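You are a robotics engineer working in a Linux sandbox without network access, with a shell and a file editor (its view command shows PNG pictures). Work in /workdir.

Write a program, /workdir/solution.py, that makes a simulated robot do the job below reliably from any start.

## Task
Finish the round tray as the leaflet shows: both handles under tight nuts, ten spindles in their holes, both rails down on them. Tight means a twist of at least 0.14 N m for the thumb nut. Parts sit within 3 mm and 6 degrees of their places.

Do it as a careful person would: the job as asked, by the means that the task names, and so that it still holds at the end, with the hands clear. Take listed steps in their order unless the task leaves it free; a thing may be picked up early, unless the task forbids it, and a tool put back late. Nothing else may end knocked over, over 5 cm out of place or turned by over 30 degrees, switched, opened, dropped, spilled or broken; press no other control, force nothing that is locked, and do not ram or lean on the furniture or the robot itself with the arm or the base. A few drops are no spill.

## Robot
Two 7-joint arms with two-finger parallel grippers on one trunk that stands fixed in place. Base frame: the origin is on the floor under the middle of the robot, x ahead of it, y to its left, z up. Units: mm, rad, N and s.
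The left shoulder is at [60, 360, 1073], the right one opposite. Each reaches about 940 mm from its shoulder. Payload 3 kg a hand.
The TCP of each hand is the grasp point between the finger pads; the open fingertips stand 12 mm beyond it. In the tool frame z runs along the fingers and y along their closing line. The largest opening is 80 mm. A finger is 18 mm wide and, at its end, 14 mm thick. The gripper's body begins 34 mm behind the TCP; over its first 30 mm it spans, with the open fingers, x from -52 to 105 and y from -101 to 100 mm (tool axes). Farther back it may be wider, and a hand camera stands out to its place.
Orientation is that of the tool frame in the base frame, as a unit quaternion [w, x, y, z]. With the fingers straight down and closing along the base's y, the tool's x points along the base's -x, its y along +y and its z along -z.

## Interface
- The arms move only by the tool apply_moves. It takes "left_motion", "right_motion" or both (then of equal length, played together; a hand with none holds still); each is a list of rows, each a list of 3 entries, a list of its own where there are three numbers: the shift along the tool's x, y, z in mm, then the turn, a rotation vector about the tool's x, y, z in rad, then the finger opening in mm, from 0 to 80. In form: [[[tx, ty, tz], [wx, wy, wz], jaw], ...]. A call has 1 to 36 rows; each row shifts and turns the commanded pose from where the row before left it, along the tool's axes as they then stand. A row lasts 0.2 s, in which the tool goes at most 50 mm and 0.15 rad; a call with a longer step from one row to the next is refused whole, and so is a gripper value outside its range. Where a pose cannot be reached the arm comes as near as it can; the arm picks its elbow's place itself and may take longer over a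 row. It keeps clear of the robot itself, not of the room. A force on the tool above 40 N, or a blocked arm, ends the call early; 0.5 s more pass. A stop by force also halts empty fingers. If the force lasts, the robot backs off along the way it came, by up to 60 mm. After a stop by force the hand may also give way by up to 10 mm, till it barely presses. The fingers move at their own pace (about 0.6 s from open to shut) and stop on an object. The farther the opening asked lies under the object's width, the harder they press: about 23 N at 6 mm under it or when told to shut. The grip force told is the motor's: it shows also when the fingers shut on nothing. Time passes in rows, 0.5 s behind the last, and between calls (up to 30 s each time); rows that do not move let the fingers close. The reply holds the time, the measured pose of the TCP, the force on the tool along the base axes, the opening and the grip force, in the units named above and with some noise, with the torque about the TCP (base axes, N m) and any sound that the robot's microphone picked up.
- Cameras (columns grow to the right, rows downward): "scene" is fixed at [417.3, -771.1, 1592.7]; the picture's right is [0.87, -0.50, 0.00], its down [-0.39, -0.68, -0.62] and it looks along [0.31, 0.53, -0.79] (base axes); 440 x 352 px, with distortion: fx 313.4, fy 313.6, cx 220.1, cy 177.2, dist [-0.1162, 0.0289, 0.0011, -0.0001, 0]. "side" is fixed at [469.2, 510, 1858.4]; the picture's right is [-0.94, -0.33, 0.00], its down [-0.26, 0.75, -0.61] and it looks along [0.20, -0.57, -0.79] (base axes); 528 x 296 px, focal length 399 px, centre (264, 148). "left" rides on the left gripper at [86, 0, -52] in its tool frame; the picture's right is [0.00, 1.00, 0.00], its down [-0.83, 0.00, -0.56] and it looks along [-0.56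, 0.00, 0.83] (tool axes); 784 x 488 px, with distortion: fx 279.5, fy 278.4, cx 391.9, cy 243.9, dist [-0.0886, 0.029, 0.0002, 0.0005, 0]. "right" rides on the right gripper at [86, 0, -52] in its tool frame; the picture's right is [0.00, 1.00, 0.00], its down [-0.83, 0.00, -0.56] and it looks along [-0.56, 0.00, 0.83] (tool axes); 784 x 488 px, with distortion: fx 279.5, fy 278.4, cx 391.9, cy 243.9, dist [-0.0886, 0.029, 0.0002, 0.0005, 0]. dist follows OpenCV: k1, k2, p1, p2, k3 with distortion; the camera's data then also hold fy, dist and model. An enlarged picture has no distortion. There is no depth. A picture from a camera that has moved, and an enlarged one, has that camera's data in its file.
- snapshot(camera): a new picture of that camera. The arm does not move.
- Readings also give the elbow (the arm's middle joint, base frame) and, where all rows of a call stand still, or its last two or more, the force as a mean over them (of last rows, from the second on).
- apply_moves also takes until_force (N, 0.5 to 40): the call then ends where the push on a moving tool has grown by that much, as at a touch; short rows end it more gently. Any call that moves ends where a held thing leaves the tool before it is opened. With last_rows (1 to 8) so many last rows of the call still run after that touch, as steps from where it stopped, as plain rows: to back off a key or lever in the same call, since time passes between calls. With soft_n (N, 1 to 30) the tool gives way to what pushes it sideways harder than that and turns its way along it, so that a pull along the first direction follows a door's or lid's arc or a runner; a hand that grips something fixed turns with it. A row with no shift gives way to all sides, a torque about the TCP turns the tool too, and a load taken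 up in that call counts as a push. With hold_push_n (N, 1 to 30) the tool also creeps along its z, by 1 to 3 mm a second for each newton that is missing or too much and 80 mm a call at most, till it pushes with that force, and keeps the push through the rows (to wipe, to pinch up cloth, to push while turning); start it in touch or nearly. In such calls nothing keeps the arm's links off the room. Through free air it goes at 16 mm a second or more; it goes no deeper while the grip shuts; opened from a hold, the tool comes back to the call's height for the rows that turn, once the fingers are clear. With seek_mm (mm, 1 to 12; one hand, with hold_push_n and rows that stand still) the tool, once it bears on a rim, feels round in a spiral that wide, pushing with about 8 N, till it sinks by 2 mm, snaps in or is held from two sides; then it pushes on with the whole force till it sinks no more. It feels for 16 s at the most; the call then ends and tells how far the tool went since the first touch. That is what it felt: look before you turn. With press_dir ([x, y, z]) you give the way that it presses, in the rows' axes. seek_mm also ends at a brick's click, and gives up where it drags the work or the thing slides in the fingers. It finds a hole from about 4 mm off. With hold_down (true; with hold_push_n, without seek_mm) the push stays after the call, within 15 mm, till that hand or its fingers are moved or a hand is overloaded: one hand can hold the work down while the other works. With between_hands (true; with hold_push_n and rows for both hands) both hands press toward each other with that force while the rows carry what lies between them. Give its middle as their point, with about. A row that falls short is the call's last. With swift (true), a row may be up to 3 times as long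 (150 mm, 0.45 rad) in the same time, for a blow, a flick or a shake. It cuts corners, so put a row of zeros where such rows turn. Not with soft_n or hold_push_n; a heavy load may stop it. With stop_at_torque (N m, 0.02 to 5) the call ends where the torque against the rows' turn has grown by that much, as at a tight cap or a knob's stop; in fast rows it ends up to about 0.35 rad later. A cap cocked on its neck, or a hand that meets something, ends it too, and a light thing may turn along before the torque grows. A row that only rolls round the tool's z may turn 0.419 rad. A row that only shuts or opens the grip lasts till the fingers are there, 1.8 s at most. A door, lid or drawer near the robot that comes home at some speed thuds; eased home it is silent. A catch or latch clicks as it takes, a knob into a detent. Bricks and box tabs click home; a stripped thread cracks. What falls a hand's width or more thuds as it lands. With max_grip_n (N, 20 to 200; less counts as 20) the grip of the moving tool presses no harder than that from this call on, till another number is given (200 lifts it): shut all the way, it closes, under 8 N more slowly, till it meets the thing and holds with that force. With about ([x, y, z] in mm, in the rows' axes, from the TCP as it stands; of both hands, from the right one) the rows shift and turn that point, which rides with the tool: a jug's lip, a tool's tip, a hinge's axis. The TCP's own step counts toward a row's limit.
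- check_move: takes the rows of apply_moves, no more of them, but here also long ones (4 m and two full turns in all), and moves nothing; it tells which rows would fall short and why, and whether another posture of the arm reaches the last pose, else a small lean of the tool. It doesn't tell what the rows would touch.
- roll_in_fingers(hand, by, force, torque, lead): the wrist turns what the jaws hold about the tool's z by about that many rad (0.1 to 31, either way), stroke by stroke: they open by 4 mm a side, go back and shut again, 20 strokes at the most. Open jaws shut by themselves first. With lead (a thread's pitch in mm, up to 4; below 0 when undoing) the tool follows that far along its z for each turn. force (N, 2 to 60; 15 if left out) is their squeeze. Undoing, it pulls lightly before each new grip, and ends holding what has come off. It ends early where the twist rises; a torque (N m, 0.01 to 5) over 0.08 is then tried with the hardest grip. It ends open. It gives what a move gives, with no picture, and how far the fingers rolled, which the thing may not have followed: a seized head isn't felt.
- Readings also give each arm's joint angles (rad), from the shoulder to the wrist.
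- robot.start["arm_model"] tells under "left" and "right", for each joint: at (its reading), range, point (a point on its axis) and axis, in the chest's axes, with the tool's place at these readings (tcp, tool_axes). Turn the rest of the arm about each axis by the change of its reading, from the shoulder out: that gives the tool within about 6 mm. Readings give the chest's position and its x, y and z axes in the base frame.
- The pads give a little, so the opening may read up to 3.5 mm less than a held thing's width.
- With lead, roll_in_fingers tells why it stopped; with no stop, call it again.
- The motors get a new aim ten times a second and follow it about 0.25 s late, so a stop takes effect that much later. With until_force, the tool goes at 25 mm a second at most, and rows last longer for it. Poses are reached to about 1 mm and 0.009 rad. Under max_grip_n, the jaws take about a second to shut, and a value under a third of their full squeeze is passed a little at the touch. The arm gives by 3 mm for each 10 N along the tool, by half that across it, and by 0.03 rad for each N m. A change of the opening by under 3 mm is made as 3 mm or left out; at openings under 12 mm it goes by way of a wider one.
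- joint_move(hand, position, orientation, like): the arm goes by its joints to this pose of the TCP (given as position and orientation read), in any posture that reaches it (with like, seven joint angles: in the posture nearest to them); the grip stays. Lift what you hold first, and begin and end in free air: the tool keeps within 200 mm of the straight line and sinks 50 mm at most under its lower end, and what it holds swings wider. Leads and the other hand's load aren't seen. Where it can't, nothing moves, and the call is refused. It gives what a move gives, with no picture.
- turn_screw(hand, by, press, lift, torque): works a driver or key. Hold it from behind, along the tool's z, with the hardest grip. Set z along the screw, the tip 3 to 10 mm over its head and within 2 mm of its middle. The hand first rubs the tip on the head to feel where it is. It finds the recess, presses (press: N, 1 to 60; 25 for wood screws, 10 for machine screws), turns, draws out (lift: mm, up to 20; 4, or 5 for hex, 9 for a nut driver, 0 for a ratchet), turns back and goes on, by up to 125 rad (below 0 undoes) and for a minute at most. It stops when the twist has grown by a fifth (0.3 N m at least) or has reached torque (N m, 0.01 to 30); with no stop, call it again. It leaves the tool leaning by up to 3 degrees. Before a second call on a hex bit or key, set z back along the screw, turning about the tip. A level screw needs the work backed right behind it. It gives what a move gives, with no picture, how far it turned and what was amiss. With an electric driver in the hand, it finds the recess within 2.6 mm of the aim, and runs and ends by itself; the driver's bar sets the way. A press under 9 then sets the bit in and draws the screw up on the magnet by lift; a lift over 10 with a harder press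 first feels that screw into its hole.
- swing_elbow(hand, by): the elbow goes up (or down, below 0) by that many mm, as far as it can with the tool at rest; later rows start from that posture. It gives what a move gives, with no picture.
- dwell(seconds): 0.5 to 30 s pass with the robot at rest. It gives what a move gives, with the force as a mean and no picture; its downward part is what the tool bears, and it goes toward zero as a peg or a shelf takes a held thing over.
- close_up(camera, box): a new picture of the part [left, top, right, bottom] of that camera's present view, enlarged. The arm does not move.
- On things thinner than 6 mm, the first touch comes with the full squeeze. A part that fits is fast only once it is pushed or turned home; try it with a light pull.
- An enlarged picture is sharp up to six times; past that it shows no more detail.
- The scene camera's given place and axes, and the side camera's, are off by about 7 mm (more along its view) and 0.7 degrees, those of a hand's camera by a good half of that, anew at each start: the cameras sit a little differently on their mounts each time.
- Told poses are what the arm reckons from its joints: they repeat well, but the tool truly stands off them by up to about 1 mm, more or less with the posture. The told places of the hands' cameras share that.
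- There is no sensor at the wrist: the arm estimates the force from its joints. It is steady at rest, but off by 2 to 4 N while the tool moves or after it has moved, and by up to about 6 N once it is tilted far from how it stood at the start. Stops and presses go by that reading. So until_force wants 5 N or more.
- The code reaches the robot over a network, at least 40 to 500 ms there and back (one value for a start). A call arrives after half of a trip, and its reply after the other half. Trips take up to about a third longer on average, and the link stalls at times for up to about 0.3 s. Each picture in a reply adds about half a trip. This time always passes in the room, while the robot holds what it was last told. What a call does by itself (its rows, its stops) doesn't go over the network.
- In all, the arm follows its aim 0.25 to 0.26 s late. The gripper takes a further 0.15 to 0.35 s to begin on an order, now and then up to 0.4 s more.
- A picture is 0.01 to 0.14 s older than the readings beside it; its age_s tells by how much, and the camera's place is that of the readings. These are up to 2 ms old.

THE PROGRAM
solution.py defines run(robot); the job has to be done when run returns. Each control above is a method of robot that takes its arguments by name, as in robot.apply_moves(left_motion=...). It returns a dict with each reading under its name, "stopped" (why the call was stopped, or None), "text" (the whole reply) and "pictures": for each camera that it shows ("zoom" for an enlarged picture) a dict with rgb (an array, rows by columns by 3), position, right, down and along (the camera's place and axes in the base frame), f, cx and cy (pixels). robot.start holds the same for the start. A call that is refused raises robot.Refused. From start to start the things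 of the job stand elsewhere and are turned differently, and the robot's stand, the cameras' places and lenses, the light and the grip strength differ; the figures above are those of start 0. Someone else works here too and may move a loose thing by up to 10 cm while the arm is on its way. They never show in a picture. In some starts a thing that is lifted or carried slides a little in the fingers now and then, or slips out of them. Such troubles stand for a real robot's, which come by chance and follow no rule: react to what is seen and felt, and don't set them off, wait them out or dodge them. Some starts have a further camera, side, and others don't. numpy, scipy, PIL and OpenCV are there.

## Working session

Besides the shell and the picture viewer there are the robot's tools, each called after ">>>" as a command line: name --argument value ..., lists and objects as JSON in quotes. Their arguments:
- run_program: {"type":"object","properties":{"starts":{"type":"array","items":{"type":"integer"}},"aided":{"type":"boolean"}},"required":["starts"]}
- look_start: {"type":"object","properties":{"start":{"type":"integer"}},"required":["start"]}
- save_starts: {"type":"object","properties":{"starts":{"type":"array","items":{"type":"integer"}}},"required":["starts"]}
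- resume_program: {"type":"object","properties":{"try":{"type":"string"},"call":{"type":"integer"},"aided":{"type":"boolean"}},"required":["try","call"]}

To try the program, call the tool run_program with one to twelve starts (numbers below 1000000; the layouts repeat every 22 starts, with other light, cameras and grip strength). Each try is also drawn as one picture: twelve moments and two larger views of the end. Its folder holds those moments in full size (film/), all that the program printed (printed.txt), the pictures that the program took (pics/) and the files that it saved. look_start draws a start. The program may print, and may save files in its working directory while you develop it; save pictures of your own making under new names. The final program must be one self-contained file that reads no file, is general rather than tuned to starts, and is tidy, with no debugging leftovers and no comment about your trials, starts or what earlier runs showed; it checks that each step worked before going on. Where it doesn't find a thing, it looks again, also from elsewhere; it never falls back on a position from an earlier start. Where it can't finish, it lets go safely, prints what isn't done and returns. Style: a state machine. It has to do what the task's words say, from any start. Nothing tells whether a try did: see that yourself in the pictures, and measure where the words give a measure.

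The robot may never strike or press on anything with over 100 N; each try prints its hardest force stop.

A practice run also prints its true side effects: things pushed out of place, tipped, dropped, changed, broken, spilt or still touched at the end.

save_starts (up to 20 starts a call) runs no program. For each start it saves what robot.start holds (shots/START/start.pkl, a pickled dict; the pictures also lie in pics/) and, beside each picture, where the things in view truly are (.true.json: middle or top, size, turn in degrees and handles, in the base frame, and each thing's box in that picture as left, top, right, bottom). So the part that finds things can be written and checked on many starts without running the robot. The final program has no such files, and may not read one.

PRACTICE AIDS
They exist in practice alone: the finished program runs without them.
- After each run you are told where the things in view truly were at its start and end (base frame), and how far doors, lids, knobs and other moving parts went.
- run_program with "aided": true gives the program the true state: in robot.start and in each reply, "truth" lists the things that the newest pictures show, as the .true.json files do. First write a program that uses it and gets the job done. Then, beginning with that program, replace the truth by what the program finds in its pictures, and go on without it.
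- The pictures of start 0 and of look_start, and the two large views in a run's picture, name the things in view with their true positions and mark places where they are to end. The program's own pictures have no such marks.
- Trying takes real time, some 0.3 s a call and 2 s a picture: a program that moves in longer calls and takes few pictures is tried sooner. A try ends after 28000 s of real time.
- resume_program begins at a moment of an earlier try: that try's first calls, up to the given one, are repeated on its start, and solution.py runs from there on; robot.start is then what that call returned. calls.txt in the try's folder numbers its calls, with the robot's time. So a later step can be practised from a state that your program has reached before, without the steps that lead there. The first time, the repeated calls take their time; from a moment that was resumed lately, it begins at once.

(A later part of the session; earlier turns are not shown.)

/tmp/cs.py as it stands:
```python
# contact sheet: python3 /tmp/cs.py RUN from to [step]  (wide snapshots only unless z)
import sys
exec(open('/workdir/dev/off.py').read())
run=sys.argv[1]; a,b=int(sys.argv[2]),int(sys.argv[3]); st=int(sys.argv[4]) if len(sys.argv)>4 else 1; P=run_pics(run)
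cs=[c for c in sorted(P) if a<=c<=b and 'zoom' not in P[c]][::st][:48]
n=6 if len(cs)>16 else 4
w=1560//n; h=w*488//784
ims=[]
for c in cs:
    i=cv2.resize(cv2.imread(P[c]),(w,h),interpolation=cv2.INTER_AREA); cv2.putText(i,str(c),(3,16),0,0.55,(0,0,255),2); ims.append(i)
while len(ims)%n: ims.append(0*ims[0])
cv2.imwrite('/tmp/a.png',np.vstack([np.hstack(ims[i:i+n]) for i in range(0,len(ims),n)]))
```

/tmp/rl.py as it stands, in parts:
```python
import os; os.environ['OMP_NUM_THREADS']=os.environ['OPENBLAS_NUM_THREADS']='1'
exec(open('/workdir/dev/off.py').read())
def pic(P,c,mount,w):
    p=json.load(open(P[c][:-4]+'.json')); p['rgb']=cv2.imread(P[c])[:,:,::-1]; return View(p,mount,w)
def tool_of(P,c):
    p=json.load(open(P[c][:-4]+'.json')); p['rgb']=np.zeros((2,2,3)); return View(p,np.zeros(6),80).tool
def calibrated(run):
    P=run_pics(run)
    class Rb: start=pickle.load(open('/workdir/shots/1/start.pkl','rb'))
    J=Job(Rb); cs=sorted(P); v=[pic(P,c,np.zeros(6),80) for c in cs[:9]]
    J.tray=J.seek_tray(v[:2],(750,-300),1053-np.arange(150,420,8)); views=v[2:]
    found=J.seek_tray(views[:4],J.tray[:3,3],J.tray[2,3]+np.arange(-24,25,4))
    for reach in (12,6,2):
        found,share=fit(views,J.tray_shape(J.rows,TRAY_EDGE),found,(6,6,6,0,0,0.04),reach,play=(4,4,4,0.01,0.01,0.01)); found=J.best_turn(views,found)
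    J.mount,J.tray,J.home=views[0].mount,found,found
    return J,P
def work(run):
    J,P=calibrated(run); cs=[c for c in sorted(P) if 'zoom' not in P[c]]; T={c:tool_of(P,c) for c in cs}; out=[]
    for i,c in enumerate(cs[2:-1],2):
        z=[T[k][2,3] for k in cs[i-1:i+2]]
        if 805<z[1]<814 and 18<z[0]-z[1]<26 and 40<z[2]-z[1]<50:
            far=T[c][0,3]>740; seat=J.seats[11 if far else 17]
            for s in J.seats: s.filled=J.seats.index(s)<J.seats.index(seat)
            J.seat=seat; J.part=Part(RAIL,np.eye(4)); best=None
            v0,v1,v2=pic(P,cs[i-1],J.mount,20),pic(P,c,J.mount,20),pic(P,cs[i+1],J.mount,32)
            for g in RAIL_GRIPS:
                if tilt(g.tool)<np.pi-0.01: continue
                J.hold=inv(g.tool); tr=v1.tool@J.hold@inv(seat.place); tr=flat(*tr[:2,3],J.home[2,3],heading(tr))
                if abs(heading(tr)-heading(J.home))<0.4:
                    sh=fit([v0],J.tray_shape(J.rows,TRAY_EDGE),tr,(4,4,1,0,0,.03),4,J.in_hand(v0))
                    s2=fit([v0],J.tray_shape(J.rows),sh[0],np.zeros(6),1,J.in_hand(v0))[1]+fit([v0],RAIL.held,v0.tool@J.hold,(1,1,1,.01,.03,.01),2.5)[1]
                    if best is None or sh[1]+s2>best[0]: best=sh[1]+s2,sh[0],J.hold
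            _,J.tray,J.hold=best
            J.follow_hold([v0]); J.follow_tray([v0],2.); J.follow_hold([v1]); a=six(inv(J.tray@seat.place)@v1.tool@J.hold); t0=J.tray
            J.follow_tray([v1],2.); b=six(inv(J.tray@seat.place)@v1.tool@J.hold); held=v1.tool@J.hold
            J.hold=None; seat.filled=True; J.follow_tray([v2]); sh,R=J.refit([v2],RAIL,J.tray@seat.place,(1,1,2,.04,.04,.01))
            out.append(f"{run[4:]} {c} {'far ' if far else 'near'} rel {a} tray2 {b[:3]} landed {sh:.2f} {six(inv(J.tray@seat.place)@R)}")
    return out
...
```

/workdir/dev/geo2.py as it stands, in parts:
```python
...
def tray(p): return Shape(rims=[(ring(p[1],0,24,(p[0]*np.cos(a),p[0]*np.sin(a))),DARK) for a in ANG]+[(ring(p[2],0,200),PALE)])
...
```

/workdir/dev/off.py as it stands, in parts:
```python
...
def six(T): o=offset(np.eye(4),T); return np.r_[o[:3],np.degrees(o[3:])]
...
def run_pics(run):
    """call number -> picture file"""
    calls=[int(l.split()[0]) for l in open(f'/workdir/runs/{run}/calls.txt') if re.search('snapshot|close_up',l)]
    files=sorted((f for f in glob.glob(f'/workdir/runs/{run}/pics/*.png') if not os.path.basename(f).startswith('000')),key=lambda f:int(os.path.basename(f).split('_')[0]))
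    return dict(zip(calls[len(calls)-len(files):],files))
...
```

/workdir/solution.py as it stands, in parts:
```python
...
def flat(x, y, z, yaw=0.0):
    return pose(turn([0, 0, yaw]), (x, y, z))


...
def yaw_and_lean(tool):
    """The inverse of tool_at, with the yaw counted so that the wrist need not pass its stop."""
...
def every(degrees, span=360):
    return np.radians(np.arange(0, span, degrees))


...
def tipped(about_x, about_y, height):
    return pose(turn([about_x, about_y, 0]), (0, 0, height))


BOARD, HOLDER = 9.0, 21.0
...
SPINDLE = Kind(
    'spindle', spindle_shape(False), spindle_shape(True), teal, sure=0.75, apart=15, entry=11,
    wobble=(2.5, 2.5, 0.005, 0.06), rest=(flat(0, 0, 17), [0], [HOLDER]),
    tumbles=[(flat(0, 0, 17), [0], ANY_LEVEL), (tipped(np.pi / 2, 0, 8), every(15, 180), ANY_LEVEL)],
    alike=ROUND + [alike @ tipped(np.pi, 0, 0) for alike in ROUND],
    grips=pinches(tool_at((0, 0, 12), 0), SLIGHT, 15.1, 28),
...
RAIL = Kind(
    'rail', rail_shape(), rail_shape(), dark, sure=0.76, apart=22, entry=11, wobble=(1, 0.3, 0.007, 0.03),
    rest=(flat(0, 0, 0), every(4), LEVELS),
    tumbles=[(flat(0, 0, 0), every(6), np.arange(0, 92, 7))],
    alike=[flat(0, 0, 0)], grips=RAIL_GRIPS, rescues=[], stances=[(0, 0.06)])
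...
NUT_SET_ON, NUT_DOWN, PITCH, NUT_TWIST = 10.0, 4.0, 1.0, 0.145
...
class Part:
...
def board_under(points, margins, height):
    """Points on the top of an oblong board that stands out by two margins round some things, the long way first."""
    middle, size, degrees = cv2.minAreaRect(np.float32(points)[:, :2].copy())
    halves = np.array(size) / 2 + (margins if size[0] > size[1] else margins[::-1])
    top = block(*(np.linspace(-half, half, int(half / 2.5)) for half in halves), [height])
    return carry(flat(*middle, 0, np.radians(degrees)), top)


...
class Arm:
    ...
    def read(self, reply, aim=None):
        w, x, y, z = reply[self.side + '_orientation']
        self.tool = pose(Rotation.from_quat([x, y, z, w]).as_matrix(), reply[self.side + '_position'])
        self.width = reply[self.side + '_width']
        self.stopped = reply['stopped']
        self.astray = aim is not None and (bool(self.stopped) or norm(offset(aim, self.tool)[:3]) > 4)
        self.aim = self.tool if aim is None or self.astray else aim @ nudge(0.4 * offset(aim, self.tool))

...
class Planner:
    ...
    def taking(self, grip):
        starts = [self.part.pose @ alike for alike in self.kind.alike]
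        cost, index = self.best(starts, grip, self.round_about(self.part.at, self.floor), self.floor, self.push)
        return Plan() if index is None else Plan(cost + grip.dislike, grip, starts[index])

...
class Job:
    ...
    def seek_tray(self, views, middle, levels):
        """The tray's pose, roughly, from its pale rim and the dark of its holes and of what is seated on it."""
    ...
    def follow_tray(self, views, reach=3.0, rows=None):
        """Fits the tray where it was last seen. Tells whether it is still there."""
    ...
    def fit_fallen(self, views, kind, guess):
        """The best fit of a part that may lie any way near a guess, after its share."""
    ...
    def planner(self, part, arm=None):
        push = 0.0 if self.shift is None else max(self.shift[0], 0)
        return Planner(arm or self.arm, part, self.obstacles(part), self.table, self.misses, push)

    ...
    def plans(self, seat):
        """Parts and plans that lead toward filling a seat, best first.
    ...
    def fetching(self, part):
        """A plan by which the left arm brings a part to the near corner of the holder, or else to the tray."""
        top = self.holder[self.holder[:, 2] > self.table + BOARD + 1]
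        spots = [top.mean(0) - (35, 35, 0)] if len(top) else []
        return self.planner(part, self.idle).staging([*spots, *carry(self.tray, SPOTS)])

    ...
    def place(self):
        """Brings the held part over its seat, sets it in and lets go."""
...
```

View /workdir/runs/060_start91/film.png

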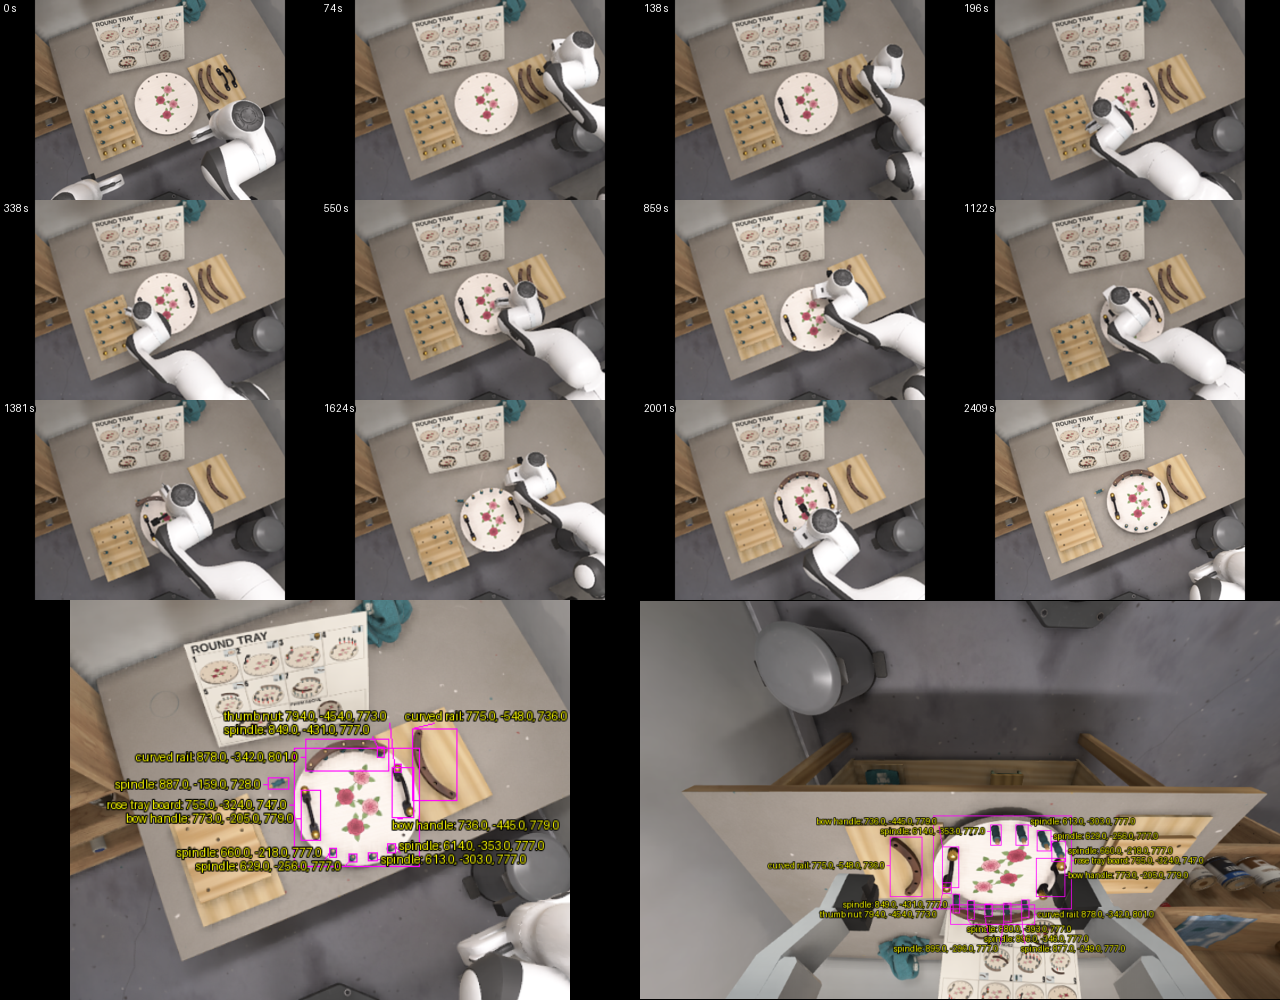

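```bash
cd /workdir; for r in runs/058_start* runs/059_start* runs/060_start9? runs/060_start100; do echo "$r $(stat -c %y $r/solution.py | cut -c12-19) $(ls -t --full-time $r/pics | sed -n '2p;$p' | awk '{printf "%s ", substr($7,1,8)}') $(stat -c %y $r/film.png | cut -c12-19)"; done; uptime; ps aux --sort=-%cpu | head -5 | cut -c1-150; md5sum solution.py
```

```text
runs/058_start29 05:12:03 00:00:00 00:00:00  00:00:00
runs/058_start31 05:12:18 00:00:00 00:00:00  00:00:00
runs/058_start32 05:12:04 00:00:00 00:00:00  00:00:00
runs/058_start33 05:12:03 00:00:00 00:00:00  00:00:00
runs/058_start36 05:12:17 00:00:00 00:00:00  00:00:00
runs/058_start47 05:12:03 00:00:00 00:00:00  00:00:00
runs/059_start80 06:15:21 00:00:00 00:00:00  00:00:00
runs/060_start91 06:53:57 00:00:00 00:00:00  00:00:00
runs/060_start92 06:54:39 00:00:00 00:00:00  00:00:00
runs/060_start93 06:54:17 00:00:00 00:00:00  00:00:00
runs/060_start94 06:53:57 00:00:00 00:00:00  00:00:00
runs/060_start95 06:53:57 00:00:00 00:00:00  00:00:00
runs/060_start96 06:54:18 00:00:00 00:00:00  00:00:00
runs/060_start97 06:53:57 00:00:00 00:00:00  00:00:00
runs/060_start98 06:54:19 00:00:00 00:00:00  00:00:00
runs/060_start99 06:54:39 00:00:00 00:00:00  00:00:00
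runs/060_start100 06:54:18 00:00:00 00:00:00  00:00:00
 21:28:37 up 1 day,  4:01,  0 users,  load average: 0.00, 0.00, 0.00
USER       PID %CPU %MEM    VSZ   RSS TTY      STAT START   TIME COMMAND
agent    13668  4.1  0.0   5692  2972 ?        S    21:28   0:00 bash /dev/fd/3
root         1  0.5  0.3  66392 13940 ?        S<Ll Jan01   8:37 /process_api --firecracker-init --addr 0.0.0.0:2024 --max-ws-buffer-size 32768 --bloc
root        15  0.0  0.0      0     0 ?        I    Jan01   0:11 [rcu_preempt]
8ddd8170a460aceaae794ab8ffeaa913  solution.py
```

```bash
cd /workdir; python3 /tmp/cs.py 060_start91 660 1292 5
```

```text
(no output)
```

View /tmp/a.png

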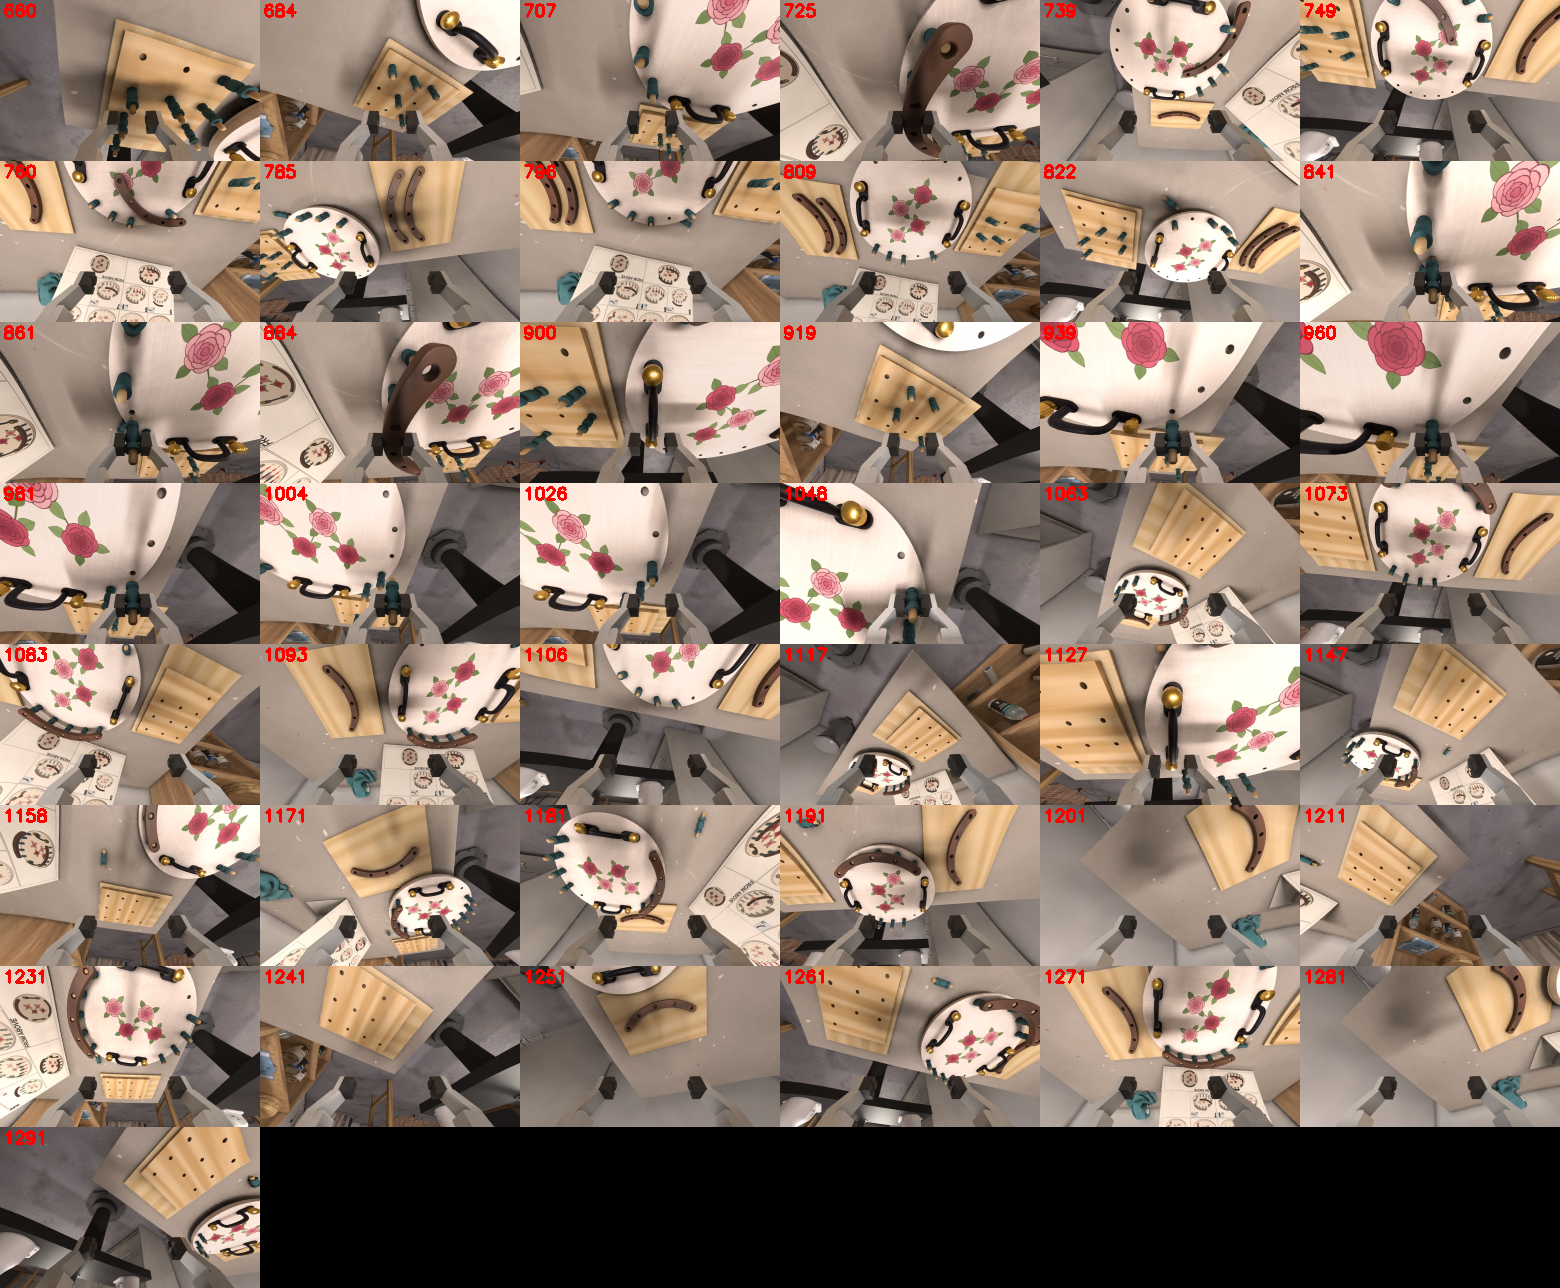

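```bash
cd /workdir; cp solution.py dev/final_060.py; cp -r dev/src dev/src_060; cat > /tmp/t91.py <<'E'
s=open('/tmp/rl.py').read(); exec(s[:s.index('def work')])
run='060_start91'; J,P=calibrated(run)
print([(c,'z' if 'zoom' in P[c] else '',tool_of(P,c)[:2,3].round().tolist()) for c in sorted(P) if 1134<=c<=1165 and 'zoom' not in P[c]],[c for c in P if c>1134 and 'zoom' in P[c]])
for s in J.seats[:16]: s.filled=s.done=True
for s in J.seats[2:6]: s.place[2,3]=NUT_DOWN
J.seat=J.seats[16]
cs=[c for c in sorted(P) if 1134<=c<=1142]; V=[pic(P,c,J.mount,80) for c in cs][-4:]
J.tray=J.seek_tray(V,J.tray[:3,3],[J.tray[2,3]]); print(J.follow_tray(V,7.),six(J.tray))
cs=[c for c in sorted(P) if 'zoom' in P[c] and 1140<c<1170]; Z=[pic(P,c,J.mount,80) for c in cs[:4]]
best=max((J.fit_fallen(Z,SPINDLE,flat(887,-159,728,y)@tipped(np.pi/2,0,0)) for y in every(45,180)),key=lambda r:r[0]); print(best[0],best[1][:3,3],best[1][:3,2])
J.holder=np.vstack([board_under([(870,100,0),(870,-30,0),(705,100,0),(705,-30,0)],(25,30),J.table+HOLDER)])
J.loose=[Part(SPINDLE,best[1]),Part(RAIL,flat(775,-567,729,-np.pi/2))]
pickle.dump((J.tray,J.home,best[1],J.holder),open('/tmp/s91.pkl','wb'))
pl=J.planner(J.loose[0])
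for g in SPINDLE.grips+SPINDLE.rescues:
    p=pl.taking(g)
    if p.grip: t=p.start@g.tool; print('take',g.width,round(p.cost,1),yaw_and_lean(t))
print([p.cost for _,p in J.plans(J.seat)], J.fetching(J.loose[0]).cost)
E
time python3 /tmp/t91.py
```

```text
[(1139, '', [658.0, -324.0]), (1141, '', [658.0, -325.0]), (1143, '', [658.0, -324.0]), (1145, '', [658.0, -325.0]), (1147, '', [701.0, 16.0]), (1149, '', [702.0, 16.0]), (1151, '', [702.0, 16.0]), (1153, '', [702.0, 16.0]), (1155, '', [808.0, -177.0]), (1158, '', [808.0, -177.0]), (1161, '', [808.0, -177.0]), (1164, '', [808.0, -178.0])] [1156, 1159, 1162, 1165]
True [ 662.33 -325.24  760.17    0.      0.     -3.14]
0.7838258164852255 [ 886.47 -157.99  728.73] [ 0.06 -1.   -0.02]
[inf, inf, inf, inf] inf
real	0m6.888s
user	0m6.775s
sys	0m0.092s
```

>>> run_program --starts '[101,102]'

```text
start 101: the program ran to its end; ended at 1583 s after 854 calls; force stops 0; side effects: none; picture: runs/061_start101/film.png
truly, at the start (base frame, mm): rose tray board middle [770.0, -271.0, 747.0], turned -91.0 degrees; spindle middle [871.0, 90.0, 758.0], turned -95.0 degrees; spindle middle [866.0, 26.0, 758.0], turned -95.0 degrees; spindle middle [860.0, -39.0, 758.0], turned -95.0 degrees; spindle middle [816.0, 95.0, 758.0], turned -95.0 degrees; spindle middle [811.0, 31.0, 758.0], turned -95.0 degrees; spindle middle [805.0, -34.0, 758.0], turned -95.0 degrees; spindle middle [762.0, 100.0, 758.0], turned -95.0 degrees; spindle middle [756.0, 35.0, 758.0], turned -95.0 degrees; spindle middle [750.0, -29.0, 758.0], turned -95.0 degrees; spindle middle [707.0, 105.0, 758.0], turned -95.0 degrees; curved rail middle [777.0, -497.0, 736.0], turned 1.0 degrees; bow handle middle [779.0, -604.0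, 748.0], turned -89.0 degrees; curved rail middle [778.0, -549.0, 736.0], turned 1.0 degrees; bow handle middle [780.0, -649.0, 748.0], turned -89.0 degrees; thumb nut middle [655.0, 120.0, 739.0], turned -5.0 degrees
truly, at the end (base frame, mm): rose tray board middle [773.0, -276.0, 747.0], turned -94.0 degrees; spindle middle [903.0, -334.0, 777.0], turned 141.0 degrees; spindle middle [915.0, -286.0, 777.0], turned 141.0 degrees; spindle middle [888.0, -192.0, 777.0], turned -113.0 degrees; spindle middle [910.0, -236.0, 777.0], turned 157.0 degrees; spindle middle [657.0, -360.0, 777.0], turned 140.0 degrees; spindle middle [642.0, -218.0, 777.0], turned -113.0 degrees; spindle middle [670.0, -177.0, 777.0], turned -114.0 degrees; spindle middle [876.0, -375.0, 777.0], turned 140.0 degrees; spindle middle [635.0, -315.0, 777.0], turned -130.0 degrees; spindle middle [630.0, -266.0, 777.0], turned -115.0 degrees; curved rail middle [897.0, -285.0, 801.0], turned -94.0 degrees; bow handle middle [781.0, -155.0, 779.0], turned 86.0 degrees; curved rail middle [648.0, -267.0, 801.0], turned 86.0 degrees; bow handle middle [765.0, -398.0, 779.0], turned -94.0 degrees; thumb nut middle [822.0, -402.0, 773.0], turned -51.0 degrees
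The tray is finished.

start 102: the program ran to its end; ended at 1792 s after 830 calls; force stops 0; side effects: none; picture: runs/061_start102/film.png
truly, at the start (base frame, mm): rose tray board middle [754.0, -260.0, 747.0], turned -87.0 degrees; spindle middle [872.0, 106.0, 758.0], turned -91.0 degrees; spindle middle [871.0, 41.0, 758.0], turned -91.0 degrees; spindle middle [869.0, -24.0, 758.0], turned -91.0 degrees; spindle middle [817.0, 107.0, 758.0], turned -91.0 degrees; spindle middle [816.0, 42.0, 758.0], turned -91.0 degrees; spindle middle [814.0, -23.0, 758.0], turned -91.0 degrees; spindle middle [762.0, 108.0, 758.0], turned -91.0 degrees; spindle middle [761.0, 43.0, 758.0], turned -91.0 degrees; spindle middle [760.0, -22.0, 758.0], turned -91.0 degrees; spindle middle [707.0, 109.0, 758.0], turned -91.0 degrees; curved rail middle [758.0, -501.0, 736.0], turned -3.0 degrees; bow handle middle [753.0, -609.0, 748.0], turned -93.0 degrees; curved rail middle [756.0, -553.0, 736.0], turned -3.0 degrees; bow handle middle [751.0, -653.0, 748.0], turned -93.0 degrees; thumb nut middle [654.0, 120.0, 739.0], turned -1.0 degrees
truly, at the end (base frame, mm): rose tray board middle [761.0, -265.0, 747.0], turned -89.0 degrees; spindle middle [896.0, -312.0, 777.0], turned 149.0 degrees; spindle middle [905.0, -263.0, 777.0], turned 149.0 degrees; spindle middle [870.0, -172.0, 777.0], turned -105.0 degrees; spindle middle [895.0, -215.0, 777.0], turned 150.0 degrees; spindle middle [653.0, -358.0, 777.0], turned 149.0 degrees; spindle middle [627.0, -218.0, 777.0], turned -104.0 degrees; spindle middle [650.0, -175.0, 777.0], turned -106.0 degrees; spindle middle [872.0, -355.0, 777.0], turned 150.0 degrees; spindle middle [628.0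, -316.0, 777.0], turned -119.0 degrees; spindle middle [619.0, -267.0, 777.0], turned -122.0 degrees; curved rail middle [886.0, -264.0, 801.0], turned -89.0 degrees; bow handle middle [761.0, -144.0, 779.0], turned 91.0 degrees; curved rail middle [637.0, -267.0, 801.0], turned 91.0 degrees; bow handle middle [763.0, -386.0, 779.0], turned -89.0 degrees; thumb nut middle [821.0, -386.0, 773.0], turned -44.0 degrees
The tray is finished.
```

```bash
cd /workdir; python3 /tmp/cs.py 060_start97 840 1415 4
```

```text
(no output)
```

View /tmp/a.png

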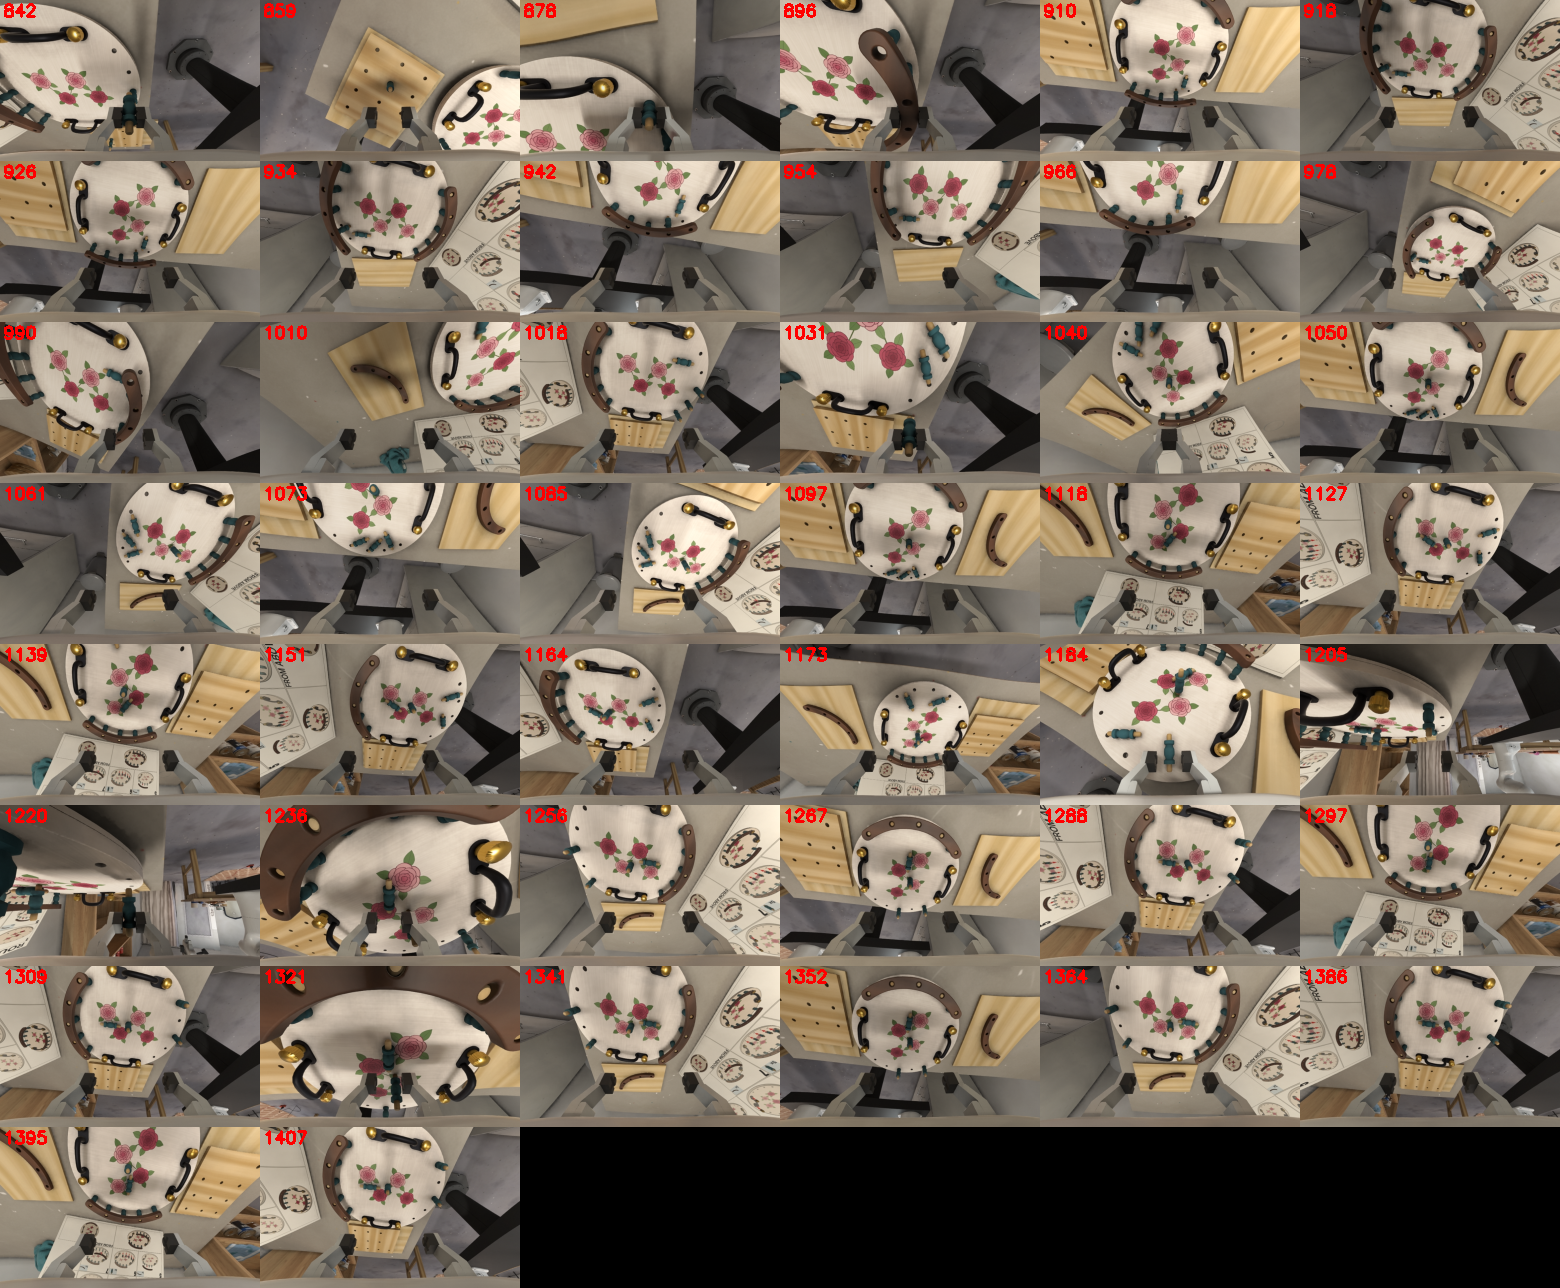

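```bash
cd /workdir; python3 - <<'E'
exec(open('/workdir/dev/off.py').read())
P=run_pics('060_start97'); W=[c for c in sorted(P) if 'zoom' not in P[c]]
cs=[c for c in W if 898<=c<=912][:5]+[c for c in W if 1012<=c<=1046][:11]+[c for c in W if 1186<=c<=1240][::2][:8]
ims=[]
for c in cs:
    i=cv2.resize(cv2.imread(P[c]),(392,244),interpolation=cv2.INTER_AREA); cv2.putText(i,str(c),(3,16),0,0.55,(0,0,255),2); ims.append(i)
while len(ims)%4: ims.append(0*ims[0])
cv2.imwrite('/tmp/a.png',np.vstack([np.hstack(ims[i:i+4]) for i in range(0,len(ims),4)]))
E
cat > /tmp/ev.py <<'E'
# events from a final run's pictures: stretches of high all-round views after the parts were first found
s=open('/tmp/rl.py').read(); exec(s[:s.index('def calibrated')])
for run in sorted((os.path.basename(d) for p in sys.argv[1:] for d in glob.glob(f'/workdir/runs/{p}_*')),key=lambda r:int(r[9:])):
    P=run_pics(run); cs=[c for c in sorted(P) if 'zoom' not in P[c] and c>45]; T={c:tool_of(P,c) for c in cs}; runs=[]; prev=None
    for c in cs:
        if T[c][2,3]>935:
            if prev is not None and T[prev][2,3]>935 and runs: runs[-1][1]+=1
            else: runs.append([c,1,T[prev][:3,3].round().astype(int).tolist() if prev else None])
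        prev=c
    print(run[9:],' '.join(f'{c}x{n}@{p}'.replace(' ','') for c,n,p in runs))
E
python3 /tmp/ev.py 060 061 | cut -c1-420
```

```text
91 304x4@[778,-142,816] 520x12@[760,36,800] 733x16@[823,-284,856] 785x16@[808,-227,806] 911x4@[684,-138,817] 1057x32@[632,-296,833] 1139x36@[781,-138,816] 1229x32@[670,-204,816]
92 50x4@None 203x8@[652,10,776] 330x4@[744,-387,818] 564x4@[771,-378,835] 713x4@[659,-392,817] 785x8@[595,101,800] 908x4@[615,-280,857]
93 284x4@[764,-370,818] 520x4@[782,-351,834] 669x4@[671,-374,816] 833x4@[629,-275,856]
94 368x4@[737,-376,817] 610x4@[774,-351,832] 767x4@[661,-367,817] 932x4@[606,-256,855]
95 284x4@[764,-149,817] 510x4@[786,-369,834] 683x4@[688,-151,817] 847x4@[622,-282,856]
96 285x4@[760,-399,816] 399x8@[647,97,776] 435x8@[661,46,778] 471x8@[576,-271,808] 623x4@[781,-387,834] 772x4@[669,-401,817] 935x4@[630,-292,856]
97 313x4@[739,-379,815] 447x8@[650,110,775] 590x4@[782,-361,833] 747x4@[669,-382,816] 910x32@[607,-280,853] 1006x8@[607,-299,847] 1034x24@[644,-160,863] 1116x24@[621,-258,807] 1250x8@[786,-244,806] 1286x12@[790,-248,806] 1335x12@[789,-247,805] 1384x12@[789,-247,805]
98 290x4@[776,-394,816] 524x4@[794,-372,834] 721x4@[684,-401,817] 932x4@[638,-312,856]
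99 78x4@[740,-383,821] 100x8@[741,-382,832] 326x4@[753,-144,817] 566x4@[782,-363,834] 747x4@[673,-386,817] 910x4@[608,-287,856]
100 190x8@[653,12,777] 317x4@[754,-141,816] 339x8@[652,61,776] 375x8@[691,22,788] 411x8@[575,-264,808] 457x8@[729,-134,832] 674x4@[793,-345,835] 823x4@[669,-142,817] 1010x4@[622,-290,855]
101 73x4@[779,-650,786] 308x4@[771,-152,816] 534x4@[789,-367,834] 683x4@[680,-154,816] 847x4@[631,-291,856]
102 285x4@[747,-142,816] 511x4@[796,-350,835] 660x4@[676,-144,816] 823x4@[621,-292,856]
```

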